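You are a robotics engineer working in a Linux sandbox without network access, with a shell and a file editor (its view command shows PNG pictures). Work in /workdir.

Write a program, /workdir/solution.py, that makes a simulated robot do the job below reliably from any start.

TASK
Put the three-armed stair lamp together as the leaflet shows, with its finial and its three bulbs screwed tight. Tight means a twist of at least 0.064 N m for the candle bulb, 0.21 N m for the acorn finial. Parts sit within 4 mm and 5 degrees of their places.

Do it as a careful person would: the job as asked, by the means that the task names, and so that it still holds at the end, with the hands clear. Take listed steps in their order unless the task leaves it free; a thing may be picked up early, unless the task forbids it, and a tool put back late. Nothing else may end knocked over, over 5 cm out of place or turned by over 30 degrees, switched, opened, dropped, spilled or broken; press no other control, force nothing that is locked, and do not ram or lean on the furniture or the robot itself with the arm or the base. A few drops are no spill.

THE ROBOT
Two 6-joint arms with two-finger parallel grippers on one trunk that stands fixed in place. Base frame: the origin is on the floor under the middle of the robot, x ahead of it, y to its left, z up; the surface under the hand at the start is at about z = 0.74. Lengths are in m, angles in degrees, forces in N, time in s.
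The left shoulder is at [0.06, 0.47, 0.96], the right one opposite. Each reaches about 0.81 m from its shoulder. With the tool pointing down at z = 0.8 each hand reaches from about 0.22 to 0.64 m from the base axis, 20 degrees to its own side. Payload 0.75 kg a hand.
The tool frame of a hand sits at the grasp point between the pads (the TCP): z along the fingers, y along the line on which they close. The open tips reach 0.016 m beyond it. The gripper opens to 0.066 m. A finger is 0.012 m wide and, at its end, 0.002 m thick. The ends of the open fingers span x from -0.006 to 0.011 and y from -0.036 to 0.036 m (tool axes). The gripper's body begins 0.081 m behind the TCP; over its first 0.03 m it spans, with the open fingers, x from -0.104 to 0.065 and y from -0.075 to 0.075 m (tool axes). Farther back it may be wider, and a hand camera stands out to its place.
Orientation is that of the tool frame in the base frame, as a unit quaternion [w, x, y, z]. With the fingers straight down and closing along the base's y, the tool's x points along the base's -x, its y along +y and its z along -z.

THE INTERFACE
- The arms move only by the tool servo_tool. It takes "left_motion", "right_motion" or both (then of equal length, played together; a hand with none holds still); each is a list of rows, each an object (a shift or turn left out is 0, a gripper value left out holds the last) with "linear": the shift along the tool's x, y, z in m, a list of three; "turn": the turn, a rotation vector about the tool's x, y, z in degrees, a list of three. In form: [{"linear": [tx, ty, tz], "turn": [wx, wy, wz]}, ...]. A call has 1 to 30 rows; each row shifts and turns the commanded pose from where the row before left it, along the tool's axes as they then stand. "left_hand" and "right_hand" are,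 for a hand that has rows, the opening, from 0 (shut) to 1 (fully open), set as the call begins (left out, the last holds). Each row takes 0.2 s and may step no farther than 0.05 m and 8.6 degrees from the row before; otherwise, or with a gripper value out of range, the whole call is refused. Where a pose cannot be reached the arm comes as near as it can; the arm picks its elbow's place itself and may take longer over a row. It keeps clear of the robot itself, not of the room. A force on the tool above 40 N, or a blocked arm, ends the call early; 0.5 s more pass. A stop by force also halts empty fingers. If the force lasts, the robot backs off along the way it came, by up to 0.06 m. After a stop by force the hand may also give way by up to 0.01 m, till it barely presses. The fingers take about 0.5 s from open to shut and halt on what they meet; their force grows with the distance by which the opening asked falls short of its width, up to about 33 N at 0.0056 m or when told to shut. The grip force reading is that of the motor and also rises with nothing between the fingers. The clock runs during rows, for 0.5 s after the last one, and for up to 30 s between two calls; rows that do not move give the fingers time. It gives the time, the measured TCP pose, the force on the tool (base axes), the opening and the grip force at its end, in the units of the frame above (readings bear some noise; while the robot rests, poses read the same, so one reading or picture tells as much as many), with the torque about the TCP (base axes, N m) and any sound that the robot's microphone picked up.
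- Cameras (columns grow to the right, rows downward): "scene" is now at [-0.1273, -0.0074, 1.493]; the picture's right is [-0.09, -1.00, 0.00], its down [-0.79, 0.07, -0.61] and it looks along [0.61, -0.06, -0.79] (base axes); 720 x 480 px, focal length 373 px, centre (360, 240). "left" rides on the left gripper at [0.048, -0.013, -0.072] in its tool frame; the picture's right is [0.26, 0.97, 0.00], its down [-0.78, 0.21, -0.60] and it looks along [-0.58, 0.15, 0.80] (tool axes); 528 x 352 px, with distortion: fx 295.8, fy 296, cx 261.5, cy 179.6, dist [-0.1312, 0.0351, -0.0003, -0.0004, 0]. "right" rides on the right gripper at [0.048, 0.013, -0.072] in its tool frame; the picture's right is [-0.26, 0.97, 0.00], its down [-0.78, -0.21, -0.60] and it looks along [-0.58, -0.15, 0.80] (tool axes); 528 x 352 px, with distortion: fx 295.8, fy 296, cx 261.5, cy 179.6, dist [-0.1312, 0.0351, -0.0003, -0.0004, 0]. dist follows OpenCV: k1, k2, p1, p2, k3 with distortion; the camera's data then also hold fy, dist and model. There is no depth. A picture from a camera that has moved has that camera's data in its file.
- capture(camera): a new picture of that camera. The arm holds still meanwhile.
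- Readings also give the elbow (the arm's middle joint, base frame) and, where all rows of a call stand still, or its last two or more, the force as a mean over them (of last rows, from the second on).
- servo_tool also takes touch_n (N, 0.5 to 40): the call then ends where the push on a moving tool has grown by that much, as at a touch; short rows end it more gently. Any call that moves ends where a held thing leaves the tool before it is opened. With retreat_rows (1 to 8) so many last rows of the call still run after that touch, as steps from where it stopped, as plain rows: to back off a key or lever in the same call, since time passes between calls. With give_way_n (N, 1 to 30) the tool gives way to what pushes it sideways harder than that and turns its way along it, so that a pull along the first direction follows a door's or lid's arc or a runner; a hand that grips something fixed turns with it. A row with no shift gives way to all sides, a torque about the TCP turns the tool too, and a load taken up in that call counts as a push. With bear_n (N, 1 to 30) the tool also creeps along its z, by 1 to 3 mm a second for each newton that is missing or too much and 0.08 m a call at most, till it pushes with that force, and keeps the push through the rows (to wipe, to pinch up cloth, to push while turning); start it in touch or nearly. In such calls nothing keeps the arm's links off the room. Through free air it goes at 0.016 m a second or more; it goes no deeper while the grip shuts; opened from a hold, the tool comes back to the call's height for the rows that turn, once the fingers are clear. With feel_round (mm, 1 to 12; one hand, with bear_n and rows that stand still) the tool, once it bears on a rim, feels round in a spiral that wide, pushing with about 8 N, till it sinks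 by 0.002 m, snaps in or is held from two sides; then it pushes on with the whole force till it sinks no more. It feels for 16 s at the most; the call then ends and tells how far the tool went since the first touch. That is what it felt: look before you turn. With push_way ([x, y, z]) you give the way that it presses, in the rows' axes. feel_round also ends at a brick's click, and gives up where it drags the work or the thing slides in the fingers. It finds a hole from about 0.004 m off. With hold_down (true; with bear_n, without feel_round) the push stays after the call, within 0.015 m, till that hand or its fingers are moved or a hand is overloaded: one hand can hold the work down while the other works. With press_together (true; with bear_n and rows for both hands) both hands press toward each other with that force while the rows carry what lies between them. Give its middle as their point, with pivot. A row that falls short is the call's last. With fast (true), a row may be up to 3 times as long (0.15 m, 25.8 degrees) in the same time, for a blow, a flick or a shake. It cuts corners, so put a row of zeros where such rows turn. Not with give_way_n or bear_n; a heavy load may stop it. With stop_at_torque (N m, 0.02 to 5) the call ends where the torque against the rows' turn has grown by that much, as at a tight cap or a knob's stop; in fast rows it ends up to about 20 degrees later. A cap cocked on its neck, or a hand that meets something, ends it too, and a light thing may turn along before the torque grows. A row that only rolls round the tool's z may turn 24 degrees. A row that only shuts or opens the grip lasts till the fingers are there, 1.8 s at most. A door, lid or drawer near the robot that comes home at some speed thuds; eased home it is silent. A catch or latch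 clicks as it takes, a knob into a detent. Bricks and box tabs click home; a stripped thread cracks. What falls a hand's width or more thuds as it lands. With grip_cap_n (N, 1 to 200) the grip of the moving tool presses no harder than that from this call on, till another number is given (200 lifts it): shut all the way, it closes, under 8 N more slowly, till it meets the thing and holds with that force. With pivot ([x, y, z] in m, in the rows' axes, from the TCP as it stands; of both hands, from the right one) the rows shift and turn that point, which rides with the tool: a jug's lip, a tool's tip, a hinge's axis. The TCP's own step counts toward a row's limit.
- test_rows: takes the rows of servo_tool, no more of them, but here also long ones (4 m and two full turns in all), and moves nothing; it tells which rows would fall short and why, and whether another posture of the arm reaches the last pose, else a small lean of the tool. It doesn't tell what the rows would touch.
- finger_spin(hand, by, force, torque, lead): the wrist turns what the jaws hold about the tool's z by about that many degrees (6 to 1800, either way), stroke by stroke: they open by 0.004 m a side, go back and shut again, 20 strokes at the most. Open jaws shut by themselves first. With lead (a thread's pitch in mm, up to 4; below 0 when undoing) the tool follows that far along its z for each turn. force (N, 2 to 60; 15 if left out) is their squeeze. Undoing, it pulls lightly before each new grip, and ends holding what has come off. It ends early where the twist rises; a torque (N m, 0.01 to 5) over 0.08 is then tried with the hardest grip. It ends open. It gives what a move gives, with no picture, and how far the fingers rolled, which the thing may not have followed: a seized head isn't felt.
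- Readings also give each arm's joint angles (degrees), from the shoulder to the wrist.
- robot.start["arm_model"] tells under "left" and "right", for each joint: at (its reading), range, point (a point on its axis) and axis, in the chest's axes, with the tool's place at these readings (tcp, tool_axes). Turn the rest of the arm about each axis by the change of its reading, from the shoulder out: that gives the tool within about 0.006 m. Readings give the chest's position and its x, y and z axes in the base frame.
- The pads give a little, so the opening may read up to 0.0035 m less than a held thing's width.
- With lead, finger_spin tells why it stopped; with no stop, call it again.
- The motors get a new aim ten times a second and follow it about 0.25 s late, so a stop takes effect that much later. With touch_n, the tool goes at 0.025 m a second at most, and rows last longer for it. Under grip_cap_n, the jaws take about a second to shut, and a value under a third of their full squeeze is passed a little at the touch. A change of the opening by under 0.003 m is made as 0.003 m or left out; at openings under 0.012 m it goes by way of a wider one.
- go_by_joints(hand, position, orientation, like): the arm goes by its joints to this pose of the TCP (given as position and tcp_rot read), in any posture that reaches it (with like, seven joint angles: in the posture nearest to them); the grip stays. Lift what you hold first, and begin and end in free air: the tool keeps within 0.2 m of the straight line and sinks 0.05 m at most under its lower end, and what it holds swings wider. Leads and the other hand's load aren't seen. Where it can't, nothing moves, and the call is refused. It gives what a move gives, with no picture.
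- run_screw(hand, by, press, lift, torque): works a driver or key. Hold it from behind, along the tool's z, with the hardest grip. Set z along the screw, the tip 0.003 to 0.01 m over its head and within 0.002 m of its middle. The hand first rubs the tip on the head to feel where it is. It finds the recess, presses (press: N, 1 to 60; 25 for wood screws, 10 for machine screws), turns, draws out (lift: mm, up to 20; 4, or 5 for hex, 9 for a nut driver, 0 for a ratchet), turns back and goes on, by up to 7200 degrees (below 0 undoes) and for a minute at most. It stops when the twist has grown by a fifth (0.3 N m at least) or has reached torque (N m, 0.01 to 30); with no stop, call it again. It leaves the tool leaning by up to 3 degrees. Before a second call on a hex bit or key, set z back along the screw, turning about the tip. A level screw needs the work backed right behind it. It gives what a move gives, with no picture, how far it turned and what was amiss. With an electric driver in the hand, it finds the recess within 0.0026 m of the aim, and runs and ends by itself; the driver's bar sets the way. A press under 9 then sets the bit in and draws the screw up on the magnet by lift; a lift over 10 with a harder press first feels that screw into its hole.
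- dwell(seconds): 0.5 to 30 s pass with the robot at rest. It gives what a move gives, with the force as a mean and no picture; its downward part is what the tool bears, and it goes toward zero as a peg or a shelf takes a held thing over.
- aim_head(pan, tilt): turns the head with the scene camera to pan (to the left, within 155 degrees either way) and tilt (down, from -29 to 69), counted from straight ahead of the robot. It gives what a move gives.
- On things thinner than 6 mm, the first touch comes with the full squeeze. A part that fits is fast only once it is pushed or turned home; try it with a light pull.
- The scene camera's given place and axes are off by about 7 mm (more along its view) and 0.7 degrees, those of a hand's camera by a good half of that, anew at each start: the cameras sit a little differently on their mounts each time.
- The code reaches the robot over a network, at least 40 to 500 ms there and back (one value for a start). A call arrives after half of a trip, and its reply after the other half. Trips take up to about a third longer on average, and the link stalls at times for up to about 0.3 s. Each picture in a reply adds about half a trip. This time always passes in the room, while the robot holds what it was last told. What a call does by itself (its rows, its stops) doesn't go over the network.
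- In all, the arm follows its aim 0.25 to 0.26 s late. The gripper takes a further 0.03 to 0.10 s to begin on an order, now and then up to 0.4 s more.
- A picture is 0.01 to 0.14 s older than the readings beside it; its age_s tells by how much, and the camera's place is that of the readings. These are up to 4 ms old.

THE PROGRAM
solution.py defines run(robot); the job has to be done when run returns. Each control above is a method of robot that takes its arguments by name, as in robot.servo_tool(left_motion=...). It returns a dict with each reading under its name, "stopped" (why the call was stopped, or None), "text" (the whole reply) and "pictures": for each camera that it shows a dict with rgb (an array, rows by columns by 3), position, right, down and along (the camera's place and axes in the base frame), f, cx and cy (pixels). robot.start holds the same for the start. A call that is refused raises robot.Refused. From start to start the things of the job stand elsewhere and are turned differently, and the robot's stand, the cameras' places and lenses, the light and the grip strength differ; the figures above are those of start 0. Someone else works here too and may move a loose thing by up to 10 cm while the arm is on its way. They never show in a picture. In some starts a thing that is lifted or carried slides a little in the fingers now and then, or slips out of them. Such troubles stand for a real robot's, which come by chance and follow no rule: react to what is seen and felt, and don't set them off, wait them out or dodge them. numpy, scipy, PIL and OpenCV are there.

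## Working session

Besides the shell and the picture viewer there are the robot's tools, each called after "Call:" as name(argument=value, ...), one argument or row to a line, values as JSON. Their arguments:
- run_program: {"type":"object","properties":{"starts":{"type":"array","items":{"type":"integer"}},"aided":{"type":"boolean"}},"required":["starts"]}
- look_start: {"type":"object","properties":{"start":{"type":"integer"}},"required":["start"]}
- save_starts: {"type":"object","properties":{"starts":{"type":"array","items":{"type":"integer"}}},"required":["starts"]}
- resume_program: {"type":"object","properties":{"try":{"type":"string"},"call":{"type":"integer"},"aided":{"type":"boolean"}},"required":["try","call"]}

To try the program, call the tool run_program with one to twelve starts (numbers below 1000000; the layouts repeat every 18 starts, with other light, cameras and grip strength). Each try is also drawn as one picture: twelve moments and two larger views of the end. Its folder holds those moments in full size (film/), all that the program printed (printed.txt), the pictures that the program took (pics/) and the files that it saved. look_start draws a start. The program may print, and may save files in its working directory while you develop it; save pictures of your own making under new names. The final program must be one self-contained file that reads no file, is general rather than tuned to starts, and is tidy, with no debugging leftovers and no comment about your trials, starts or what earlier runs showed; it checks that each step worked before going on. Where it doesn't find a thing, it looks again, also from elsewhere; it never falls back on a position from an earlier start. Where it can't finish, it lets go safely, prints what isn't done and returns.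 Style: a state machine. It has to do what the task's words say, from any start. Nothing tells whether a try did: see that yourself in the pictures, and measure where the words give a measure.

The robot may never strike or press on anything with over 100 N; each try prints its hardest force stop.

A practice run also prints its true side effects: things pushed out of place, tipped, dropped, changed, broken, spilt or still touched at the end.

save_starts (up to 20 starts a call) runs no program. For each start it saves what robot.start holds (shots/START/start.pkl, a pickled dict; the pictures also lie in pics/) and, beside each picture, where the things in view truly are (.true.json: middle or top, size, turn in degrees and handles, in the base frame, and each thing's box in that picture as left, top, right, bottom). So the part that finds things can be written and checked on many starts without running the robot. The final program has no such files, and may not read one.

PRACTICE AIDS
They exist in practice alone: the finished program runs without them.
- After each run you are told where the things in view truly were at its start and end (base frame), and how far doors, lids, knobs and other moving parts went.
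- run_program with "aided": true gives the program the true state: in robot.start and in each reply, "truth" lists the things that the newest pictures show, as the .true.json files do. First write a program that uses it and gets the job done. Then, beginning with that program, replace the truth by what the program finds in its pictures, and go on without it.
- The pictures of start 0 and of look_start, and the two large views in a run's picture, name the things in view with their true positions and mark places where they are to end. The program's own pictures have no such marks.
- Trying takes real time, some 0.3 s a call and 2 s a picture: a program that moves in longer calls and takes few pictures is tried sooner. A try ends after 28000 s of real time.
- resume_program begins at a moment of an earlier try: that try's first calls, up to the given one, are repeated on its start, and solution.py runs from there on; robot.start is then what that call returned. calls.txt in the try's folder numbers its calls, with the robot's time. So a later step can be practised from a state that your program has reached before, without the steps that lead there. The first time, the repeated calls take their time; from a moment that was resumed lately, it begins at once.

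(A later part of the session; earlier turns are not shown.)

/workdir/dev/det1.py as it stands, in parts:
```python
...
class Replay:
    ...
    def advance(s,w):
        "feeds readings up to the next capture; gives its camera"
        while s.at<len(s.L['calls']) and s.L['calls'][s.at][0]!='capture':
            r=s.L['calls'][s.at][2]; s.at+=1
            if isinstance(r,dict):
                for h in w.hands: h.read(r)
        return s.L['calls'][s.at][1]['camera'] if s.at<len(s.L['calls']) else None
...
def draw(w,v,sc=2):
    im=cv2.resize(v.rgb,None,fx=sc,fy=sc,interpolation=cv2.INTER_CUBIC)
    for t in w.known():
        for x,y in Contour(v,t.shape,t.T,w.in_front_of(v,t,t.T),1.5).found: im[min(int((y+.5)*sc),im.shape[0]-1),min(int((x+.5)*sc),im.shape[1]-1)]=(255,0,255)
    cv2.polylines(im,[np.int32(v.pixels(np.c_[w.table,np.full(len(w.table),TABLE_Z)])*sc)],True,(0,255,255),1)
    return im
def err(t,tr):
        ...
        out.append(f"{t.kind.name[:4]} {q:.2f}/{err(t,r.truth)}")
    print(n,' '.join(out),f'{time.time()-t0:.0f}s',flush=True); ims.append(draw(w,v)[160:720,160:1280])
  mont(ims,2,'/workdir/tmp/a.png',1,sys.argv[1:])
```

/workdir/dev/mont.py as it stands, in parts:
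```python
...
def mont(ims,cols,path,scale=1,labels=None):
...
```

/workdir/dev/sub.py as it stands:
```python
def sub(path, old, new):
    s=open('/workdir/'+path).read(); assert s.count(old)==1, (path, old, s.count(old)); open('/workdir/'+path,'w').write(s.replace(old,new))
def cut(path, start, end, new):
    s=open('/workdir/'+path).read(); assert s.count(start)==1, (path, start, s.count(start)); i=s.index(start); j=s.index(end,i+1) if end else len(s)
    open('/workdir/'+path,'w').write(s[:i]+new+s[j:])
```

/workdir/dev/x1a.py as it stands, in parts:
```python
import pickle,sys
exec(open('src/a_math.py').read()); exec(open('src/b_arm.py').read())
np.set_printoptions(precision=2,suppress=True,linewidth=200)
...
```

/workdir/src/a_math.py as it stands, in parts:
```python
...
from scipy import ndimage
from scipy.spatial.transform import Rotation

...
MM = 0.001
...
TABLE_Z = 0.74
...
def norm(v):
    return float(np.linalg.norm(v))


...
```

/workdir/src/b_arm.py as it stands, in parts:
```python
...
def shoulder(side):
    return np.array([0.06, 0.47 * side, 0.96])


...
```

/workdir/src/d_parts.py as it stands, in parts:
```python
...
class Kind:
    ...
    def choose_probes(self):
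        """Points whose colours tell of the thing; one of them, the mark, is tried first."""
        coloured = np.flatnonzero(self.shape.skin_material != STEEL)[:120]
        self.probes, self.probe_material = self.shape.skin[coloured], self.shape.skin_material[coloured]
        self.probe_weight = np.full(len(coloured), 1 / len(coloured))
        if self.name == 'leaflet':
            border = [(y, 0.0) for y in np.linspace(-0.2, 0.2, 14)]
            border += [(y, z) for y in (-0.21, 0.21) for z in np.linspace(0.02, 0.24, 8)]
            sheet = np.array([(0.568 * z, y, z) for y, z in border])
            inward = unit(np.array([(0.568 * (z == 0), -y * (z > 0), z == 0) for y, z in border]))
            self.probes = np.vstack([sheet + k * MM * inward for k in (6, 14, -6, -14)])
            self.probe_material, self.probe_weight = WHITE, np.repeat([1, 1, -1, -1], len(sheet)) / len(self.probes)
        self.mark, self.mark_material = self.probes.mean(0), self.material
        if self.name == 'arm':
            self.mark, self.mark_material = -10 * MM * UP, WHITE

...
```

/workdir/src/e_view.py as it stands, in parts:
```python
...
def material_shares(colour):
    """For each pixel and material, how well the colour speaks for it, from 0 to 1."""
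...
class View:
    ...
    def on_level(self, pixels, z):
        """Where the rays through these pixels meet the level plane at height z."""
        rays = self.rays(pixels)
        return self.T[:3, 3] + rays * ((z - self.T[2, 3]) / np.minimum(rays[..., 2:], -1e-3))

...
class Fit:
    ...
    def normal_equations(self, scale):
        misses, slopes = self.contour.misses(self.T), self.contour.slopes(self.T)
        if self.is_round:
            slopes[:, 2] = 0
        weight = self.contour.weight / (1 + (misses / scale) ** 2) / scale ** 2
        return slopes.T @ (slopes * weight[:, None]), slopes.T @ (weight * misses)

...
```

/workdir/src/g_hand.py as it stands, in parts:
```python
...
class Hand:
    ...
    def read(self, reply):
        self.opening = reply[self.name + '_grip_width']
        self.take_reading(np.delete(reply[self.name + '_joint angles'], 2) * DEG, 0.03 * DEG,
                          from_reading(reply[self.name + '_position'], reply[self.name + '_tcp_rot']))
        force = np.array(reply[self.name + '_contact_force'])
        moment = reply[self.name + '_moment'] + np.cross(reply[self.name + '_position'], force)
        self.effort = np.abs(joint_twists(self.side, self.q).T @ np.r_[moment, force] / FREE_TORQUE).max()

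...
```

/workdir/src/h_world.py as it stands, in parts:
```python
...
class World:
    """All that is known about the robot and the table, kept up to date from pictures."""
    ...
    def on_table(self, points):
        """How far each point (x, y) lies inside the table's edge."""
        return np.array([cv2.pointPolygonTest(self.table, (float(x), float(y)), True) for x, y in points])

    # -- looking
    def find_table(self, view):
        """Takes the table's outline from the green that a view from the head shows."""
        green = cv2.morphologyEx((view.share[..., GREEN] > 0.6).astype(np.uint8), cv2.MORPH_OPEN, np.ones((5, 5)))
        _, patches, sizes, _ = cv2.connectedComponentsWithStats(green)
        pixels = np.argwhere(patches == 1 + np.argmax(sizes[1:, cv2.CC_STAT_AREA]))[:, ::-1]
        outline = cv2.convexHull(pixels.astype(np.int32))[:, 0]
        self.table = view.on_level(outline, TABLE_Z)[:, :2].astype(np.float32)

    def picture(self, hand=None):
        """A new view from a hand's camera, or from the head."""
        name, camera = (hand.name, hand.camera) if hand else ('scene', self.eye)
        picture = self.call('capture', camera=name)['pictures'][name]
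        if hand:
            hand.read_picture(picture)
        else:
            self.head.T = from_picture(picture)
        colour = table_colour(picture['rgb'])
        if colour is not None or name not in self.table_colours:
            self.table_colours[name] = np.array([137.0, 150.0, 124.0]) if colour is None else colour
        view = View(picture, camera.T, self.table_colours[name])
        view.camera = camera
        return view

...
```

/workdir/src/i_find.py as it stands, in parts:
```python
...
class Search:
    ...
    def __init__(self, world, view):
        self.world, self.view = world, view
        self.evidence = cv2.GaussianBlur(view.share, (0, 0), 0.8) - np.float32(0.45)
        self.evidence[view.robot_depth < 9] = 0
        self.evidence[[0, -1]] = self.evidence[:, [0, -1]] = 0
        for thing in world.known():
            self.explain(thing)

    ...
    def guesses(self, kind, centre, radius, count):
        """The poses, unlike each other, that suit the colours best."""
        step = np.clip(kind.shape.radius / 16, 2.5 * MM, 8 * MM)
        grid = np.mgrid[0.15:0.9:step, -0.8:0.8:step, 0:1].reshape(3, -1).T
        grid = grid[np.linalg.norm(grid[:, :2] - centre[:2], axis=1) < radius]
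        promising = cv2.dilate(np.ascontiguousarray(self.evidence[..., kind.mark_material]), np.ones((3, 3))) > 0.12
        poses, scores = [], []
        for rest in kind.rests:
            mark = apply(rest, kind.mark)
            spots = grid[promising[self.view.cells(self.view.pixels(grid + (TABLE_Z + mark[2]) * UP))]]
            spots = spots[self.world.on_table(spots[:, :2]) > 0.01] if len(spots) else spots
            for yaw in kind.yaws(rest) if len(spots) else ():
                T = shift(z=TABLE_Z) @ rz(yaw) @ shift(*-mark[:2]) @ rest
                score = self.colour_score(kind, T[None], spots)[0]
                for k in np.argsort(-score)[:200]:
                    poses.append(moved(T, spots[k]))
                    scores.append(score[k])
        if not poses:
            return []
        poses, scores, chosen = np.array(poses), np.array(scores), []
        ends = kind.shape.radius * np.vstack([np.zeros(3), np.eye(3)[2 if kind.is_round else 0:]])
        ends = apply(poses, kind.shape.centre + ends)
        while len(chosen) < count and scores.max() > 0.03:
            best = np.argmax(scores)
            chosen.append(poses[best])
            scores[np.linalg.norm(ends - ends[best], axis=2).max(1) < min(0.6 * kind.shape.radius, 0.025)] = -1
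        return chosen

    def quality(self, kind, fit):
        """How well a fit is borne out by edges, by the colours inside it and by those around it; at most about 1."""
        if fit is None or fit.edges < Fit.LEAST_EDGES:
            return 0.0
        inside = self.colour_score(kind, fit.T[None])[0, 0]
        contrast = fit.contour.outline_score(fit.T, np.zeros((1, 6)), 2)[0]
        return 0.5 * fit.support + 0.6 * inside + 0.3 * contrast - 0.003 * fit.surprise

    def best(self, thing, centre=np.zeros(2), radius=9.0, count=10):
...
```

View /workdir/tmp/a.png

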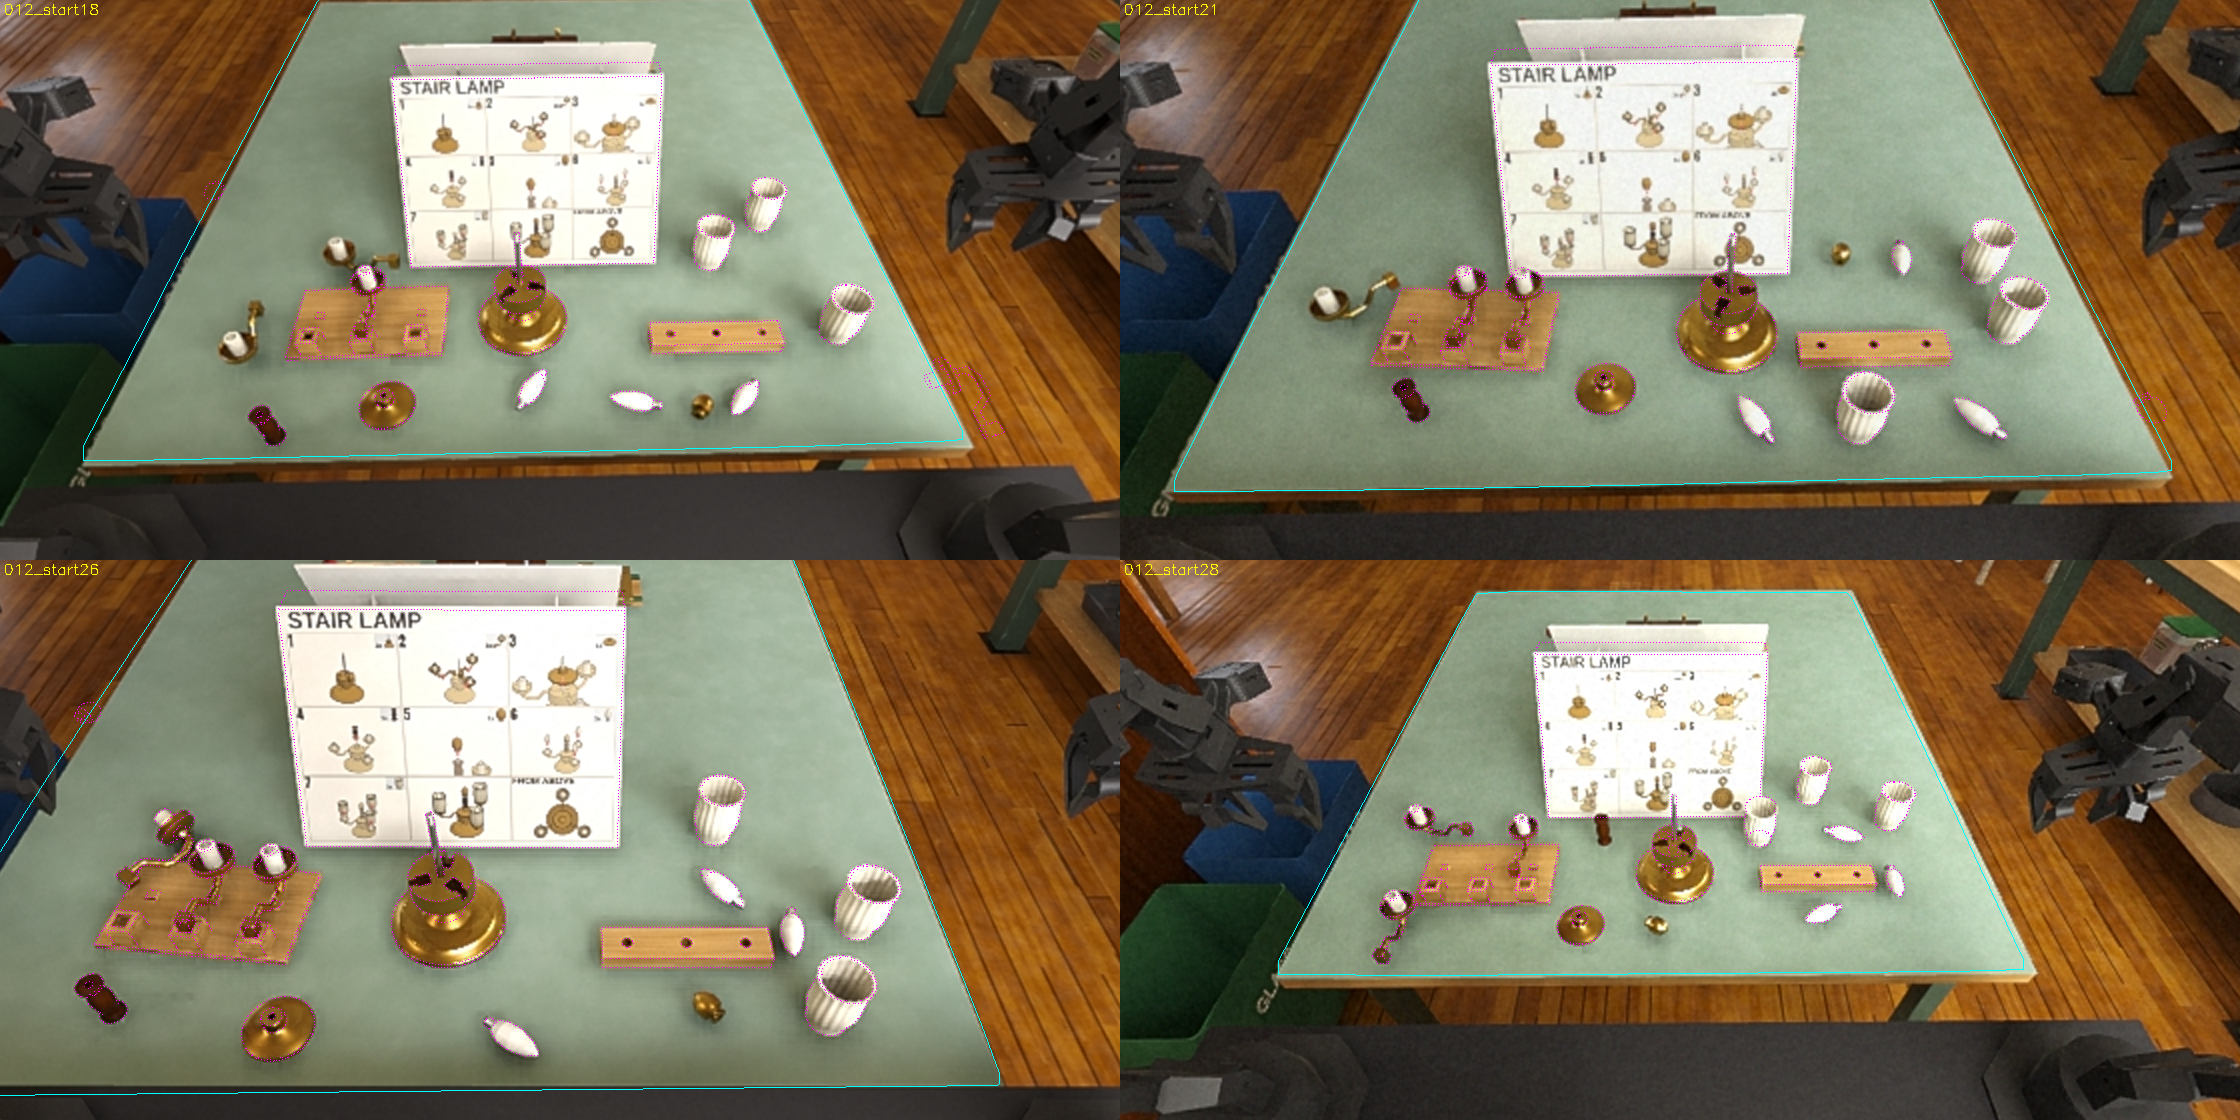

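```bash
cd /workdir && python3 - <<'E'
exec(open('/workdir/dev/sub.py').read())
sub('src/i_find.py',"""        self.evidence[view.robot_depth < 9] = 0
""","""        self.evidence[(view.robot_depth < 9) | ~world.table_in(view)] = 0
""")
sub('src/h_world.py',"""    def picture(self, hand=None):""","""    def table_in(self, view):
        \"\"\"The pixels of a view that look down on the table, well inside its edge.\"\"\"
        pixels = np.mgrid[0:view.width:4, 0:view.height:4].T
        inside = self.on_table(view.on_level(pixels, TABLE_Z)[..., :2]) > 15 * MM
        return cv2.resize(inside.astype(np.uint8), (view.width, view.height), interpolation=cv2.INTER_NEAREST) > 0

    def picture(self, hand=None):""")
sub('src/h_world.py',"""        return np.array([cv2.pointPolygonTest(self.table, (float(x), float(y)), True) for x, y in points])
""","""        return -(points @ self.table_sides[:, :2].T + self.table_sides[:, 2]).max(-1)
""")
sub('src/h_world.py',"""        outline = cv2.convexHull(pixels.astype(np.int32))[:, 0]
        self.table = view.on_level(outline, TABLE_Z)[:, :2].astype(np.float32)
""","""        outline = cv2.convexHull(pixels.astype(np.int32))[:, 0]
        self.table_sides = ConvexHull(view.on_level(outline, TABLE_Z)[:, :2]).equations
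""")
sub('src/a_math.py',"from scipy.spatial.transform","from scipy.spatial import ConvexHull\nfrom scipy.spatial.transform")
sub('src/i_find.py',"""            spots = spots[self.world.on_table(spots[:, :2]) > 0.01] if len(spots) else spots
""","")
sub('src/i_find.py',"""        return 0.5 * fit.support + 0.6 * inside + 0.3 * contrast - 0.003 * fit.surprise
""","""        return 0.5 * fit.support + min(0.6 * inside, 3 * inside - 0.2) + 0.3 * contrast - 0.003 * fit.surprise
""")
sub('dev/det1.py',"    cv2.polylines(im,[np.int32(v.pixels(np.c_[w.table,np.full(len(w.table),TABLE_Z)])*sc)],True,(0,255,255),1)\n","")
sub('dev/det1.py',"[160:720,160:1280]","[300:680,280:1160]")
E
(timeout 300 python3 dev/det1.py 012_start{18,20,21,24,25} > tmp/o1 & timeout 300  python3 dev/det1.py 012_start{26,28,29,32,33} > tmp/o2; wait; cat tmp/o1 tmp/o2)
cat > tmp/cls.py <<'E'
import sys; sys.argv=sys.argv[:1]+sys.argv[1:]
exec(open('/workdir/dev/det1.py').read().split("if __name__")[0])
C=np.array([(0,120,0),(255,200,0),(200,100,50),(255,255,255),(255,0,0),(0,0,255)],np.float32)
ims=[]
for n in sys.argv[1:]:
    r=Replay(n); w=World(r); r.advance(w); v=w.picture()
    sh=material_shares(cv2.GaussianBlur(v.rgb.astype(np.float32),(0,0),.7)/np.float32(w.table_colours['scene']))
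    ims+=[v.rgb[170:320,170:520],np.uint8(np.clip(sh[...,:6]@C/sh[...,:6].sum(2,keepdims=True).clip(1),0,255))[170:320,170:520]]
mont(ims,2,'/workdir/tmp/a.png',2.5)
E
python3 tmp/cls.py 012_start{18,28,33}
```

```text
012_start18 leaf 0.85/? arm  0.65/11 bulb 0.81/18 foot 0.88/15 shad 0.98/21 shad 0.95/25 shad 0.90/23 arm 0.71/17[2,-2] arm 0.72/10[3,4] arm 0.63/16[1,0] cove 0.91/10 bulb 1.04/14 bulb 1.02/15 bulb 1.02/13 colu 0.73/8 fini 0.90/15 16s
012_start20 leaf 0.70/? arm  0.65/11 bulb 0.80/? foot 0.82/9 shad 1.02/9 shad 0.99/9 shad 0.96/10 arm 0.72/10[-0,2] arm 0.52/73[-153,5] arm 0.48/21[17,5] cove 0.90/9 bulb 1.00/9 bulb 1.01/7 bulb 0.99/8 colu 0.64/10 fini 0.65/619 13s
012_start21 leaf 0.84/? arm  0.63/4 bulb 0.85/10 foot 0.89/7 shad 0.96/9 shad 0.89/15 shad 0.85/14 arm 0.74/19[0,-3] arm 0.60/20[-1,-1] arm 0.56/1[1,1] cove 0.91/4 bulb 1.00/6 bulb 0.96/11 bulb 0.92/12 colu 0.71/1 fini 0.44/643 14s
012_start24 leaf 0.72/? arm  0.68/7 bulb 0.81/2 foot 0.89/4 shad 0.71/272 shad 0.92/4 shad 0.90/3 arm 0.80/8[1,2] arm 0.74/9[0,-2] arm 0.63/7[-0,1] cove 0.96/8 bulb 0.82/161 bulb 0.78/160 bulb 0.96/2 colu 0.78/9 fini 0.85/3 18s
012_start25 leaf 0.75/? arm  0.64/6 bulb 0.65/? foot 0.90/4 shad 0.93/16 shad 0.93/2 shad 0.92/2 arm 0.77/5[2,2] arm 0.61/69[-131,3] arm 0.74/5[-1,3] cove 0.95/3 bulb 0.64/441 bulb 0.99/2 bulb 0.95/1 colu 0.59/4 fini 0.85/5 17s
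012_start26 leaf 0.84/? arm  0.60/3 bulb 0.89/4 foot 0.90/2 shad 1.00/3 shad 0.96/3 shad 0.97/3 arm 0.83/19[-0,-2] arm 0.79/17[-1,1] arm 0.73/10[-1,-5] cove 0.93/3 bulb 1.03/4 bulb 1.01/4 bulb 0.97/1 colu 0.77/4 fini 0.83/5 15s
012_start28 leaf 0.83/? arm  0.70/9 bulb 0.83/14 foot 0.86/15 shad 0.95/17 shad 0.93/18 shad 0.67/31 arm 0.73/10[1,1] arm 0.69/23[1,3] arm 0.67/12[0,2] cove 0.91/11 bulb 1.00/12 bulb 0.98/13 bulb 0.92/14 colu 0.00/- fini 0.51/417 15s
012_start29 leaf 0.84/? arm  0.58/3 bulb 0.90/3 foot 0.88/3 shad 0.97/5 shad 0.93/5 shad 0.82/5 arm 0.76/19[-0,-1] arm 0.65/5[-0,-1] arm 0.60/71[142,2] cove 0.94/3 bulb 0.99/7 bulb 0.97/5 bulb 0.92/8 colu 0.72/3 fini 0.84/6 13s
012_start32 leaf 0.84/? arm  0.68/8 bulb 0.75/9 foot 0.85/9 shad 0.93/7 shad 0.93/11 shad 0.83/10 arm 0.73/14[-0,-1] arm 0.75/10[1,1] arm 0.75/15[1,-4] cove 0.95/7 bulb 0.99/7 bulb 0.97/12 bulb 0.94/13 colu 0.84/28 fini 0.95/12 14s
012_start33 leaf 0.86/? arm  0.63/3 bulb 0.74/10 foot 0.89/8 shad 0.97/10 shad 0.91/12 shad 0.90/30 arm 0.81/5[0,1] arm 0.73/5[-0,-1] arm 0.72/19[0,-0] cove 0.92/4 bulb 1.00/9 bulb 0.99/16 bulb 0.96/6 colu 0.00/- fini 0.78/8 15s
```

View /workdir/tmp/a.png

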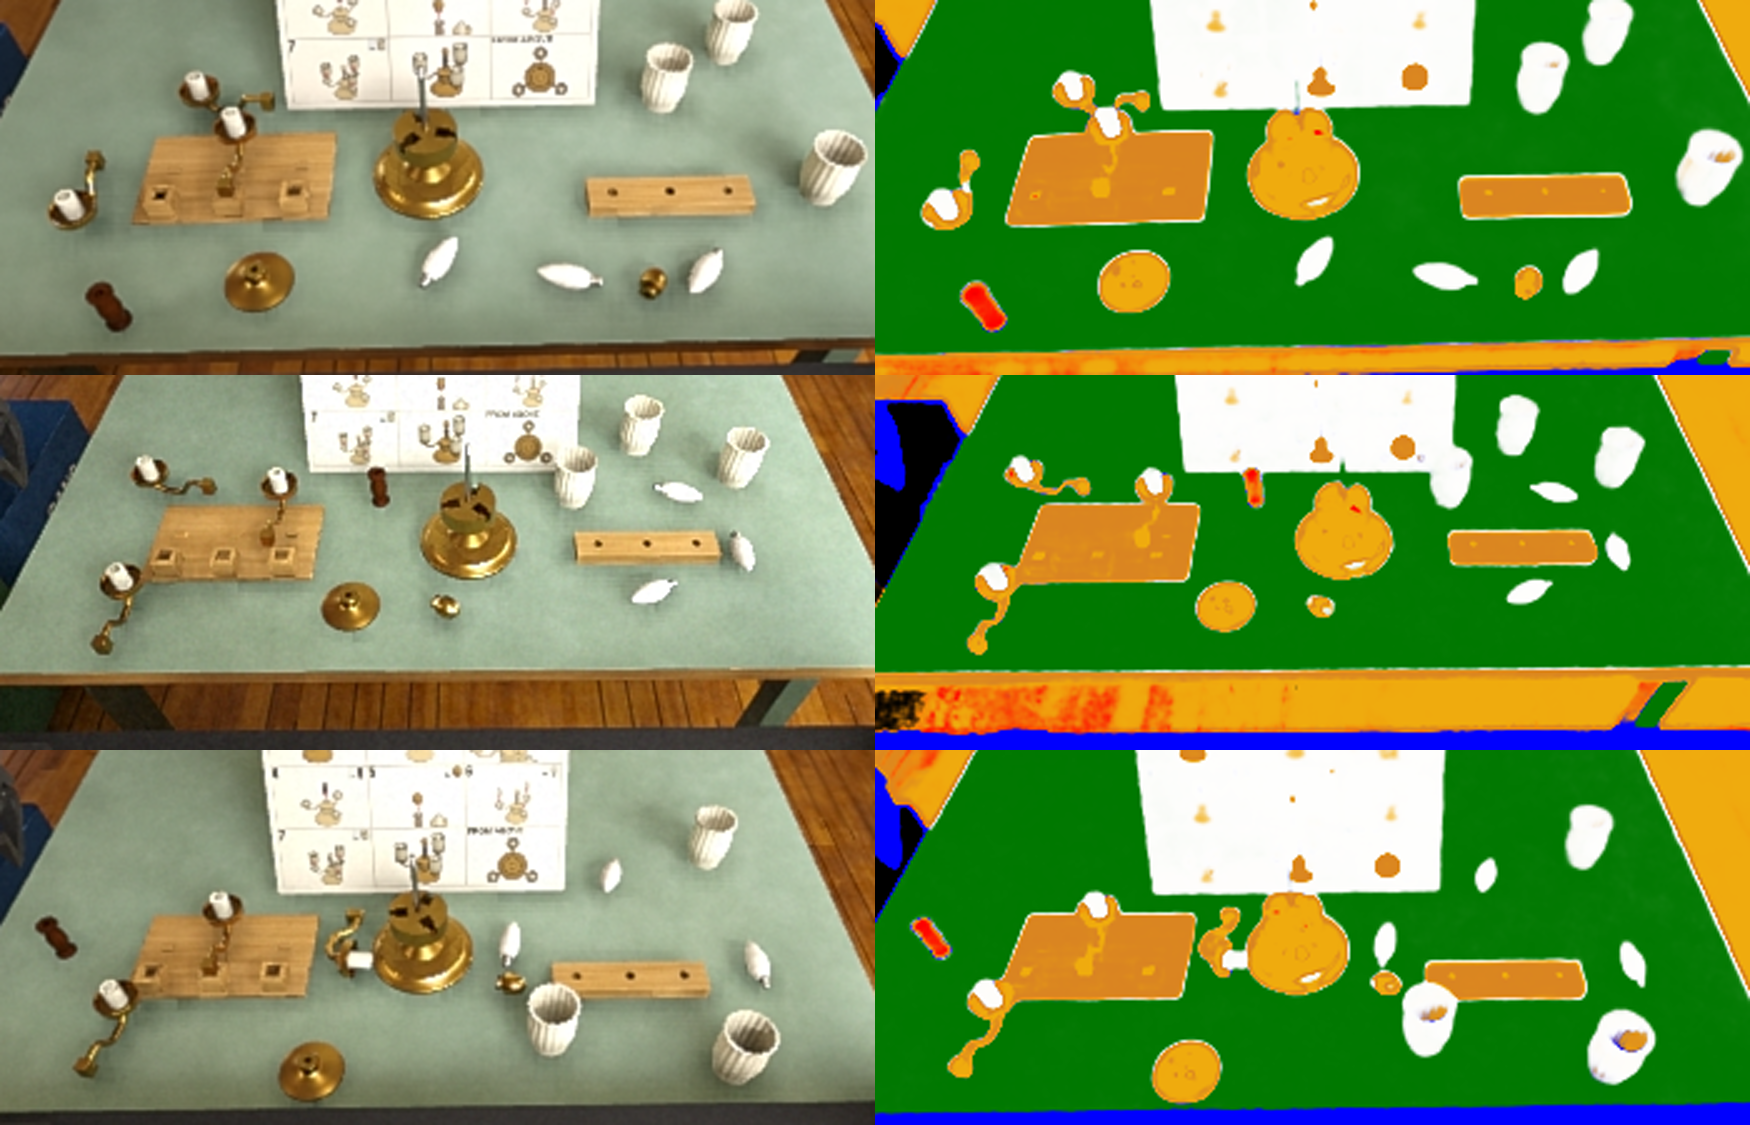

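```bash
cd /workdir && python3 - <<'E'
exec(open('/workdir/dev/sub.py').read())
sub('src/d_parts.py',"""        if self.name == 'leaflet':
            border""","""        if self.is_round:
            self.probes = self.shape.centre + (self.probes - self.shape.centre) * (0.7, 0.7, 0.9)
        if self.name == 'leaflet':
            border""")
sub('src/i_find.py',"""        grid = grid[np.linalg.norm(grid[:, :2] - centre[:2], axis=1) < radius]
""","""        in_reach = np.hypot(grid[:, 0] - shoulder(1)[0], np.abs(grid[:, 1]) - shoulder(1)[1]) < 0.76
        grid = grid[(np.linalg.norm(grid[:, :2] - centre[:2], axis=1) < radius) & (in_reach | (not kind.is_part))]
""")
E
(timeout 300 python3 dev/det1.py 012_start{21,28,33} > tmp/o1 & sleep 5; timeout 300  python3 dev/det1.py 012_start{20,24,25,29} > tmp/o2; wait; cat tmp/o1 tmp/o2)
```

```text
012_start21 leaf 0.84/? arm  0.63/4 bulb 0.85/10 foot 0.89/7 shad 0.96/15 shad 0.94/9 shad 0.93/12 arm 0.76/17[0,-2] arm 0.61/7[-0,-1] arm 0.54/16[1,85] cove 0.99/4 bulb 1.08/6 bulb 1.06/10 bulb 1.01/11 colu 0.83/3 fini 0.92/6 14s
012_start28 leaf 0.83/? arm  0.70/9 bulb 0.83/14 foot 0.86/15 shad 1.03/17 shad 1.01/18 shad 0.68/29 arm 0.71/10[0,1] arm 0.69/23[0,3] arm 0.66/12[-0,2] cove 1.02/11 bulb 1.09/11 bulb 1.07/13 bulb 1.00/13 colu 0.00/- fini 0.81/10 13s
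012_start33 leaf 0.86/? arm  0.63/3 bulb 0.74/10 foot 0.89/8 shad 1.00/16 shad 0.99/10 shad 0.92/12 arm 0.81/5[0,2] arm 0.73/20[0,-1] arm 0.72/5[-0,-1] cove 1.00/5 bulb 1.07/16 bulb 1.06/11 bulb 1.05/8 colu 0.81/2 fini 0.84/9 13s
012_start20 leaf 0.70/? arm  0.65/11 bulb 0.80/? foot 0.82/9 shad 1.04/10 shad 1.05/9 shad 0.96/9 arm 0.74/9[-1,2] arm 0.56/74[-153,1] arm 0.46/22[17,2] cove 0.98/9 bulb 1.09/8 bulb 1.06/7 bulb 1.07/9 colu 0.84/10 fini 0.93/13 12s
012_start24 leaf 0.72/? arm  0.68/7 bulb 0.81/2 foot 0.89/4 shad 1.02/16 shad 0.96/2 shad 0.95/2 arm 0.82/7[2,3] arm 0.70/7[2,13] arm 0.62/6[0,1] cove 1.03/7 bulb 1.05/1 bulb 1.05/7 bulb 1.01/3 colu 0.92/8 fini 0.92/3 12s
012_start25 leaf 0.75/? arm  0.64/6 bulb 0.65/? foot 0.90/4 shad 1.01/2 shad 1.01/2 shad 0.95/2 arm 0.57/68[-133,4] arm 0.75/6[0,0] arm 0.72/7[-0,1] cove 1.00/3 bulb 1.07/4 bulb 1.05/4 bulb 1.03/1 colu 0.86/26 fini 0.95/3 13s
012_start29 leaf 0.84/? arm  0.58/3 bulb 0.90/3 foot 0.88/3 shad 1.02/4 shad 0.90/4 shad 0.88/5 arm 0.80/17[-1,-2] arm 0.67/5[-0,-0] arm 0.56/72[134,5] cove 1.00/4 bulb 1.07/6 bulb 1.05/8 bulb 1.01/4 colu 0.85/5 fini 0.93/8 10s
```

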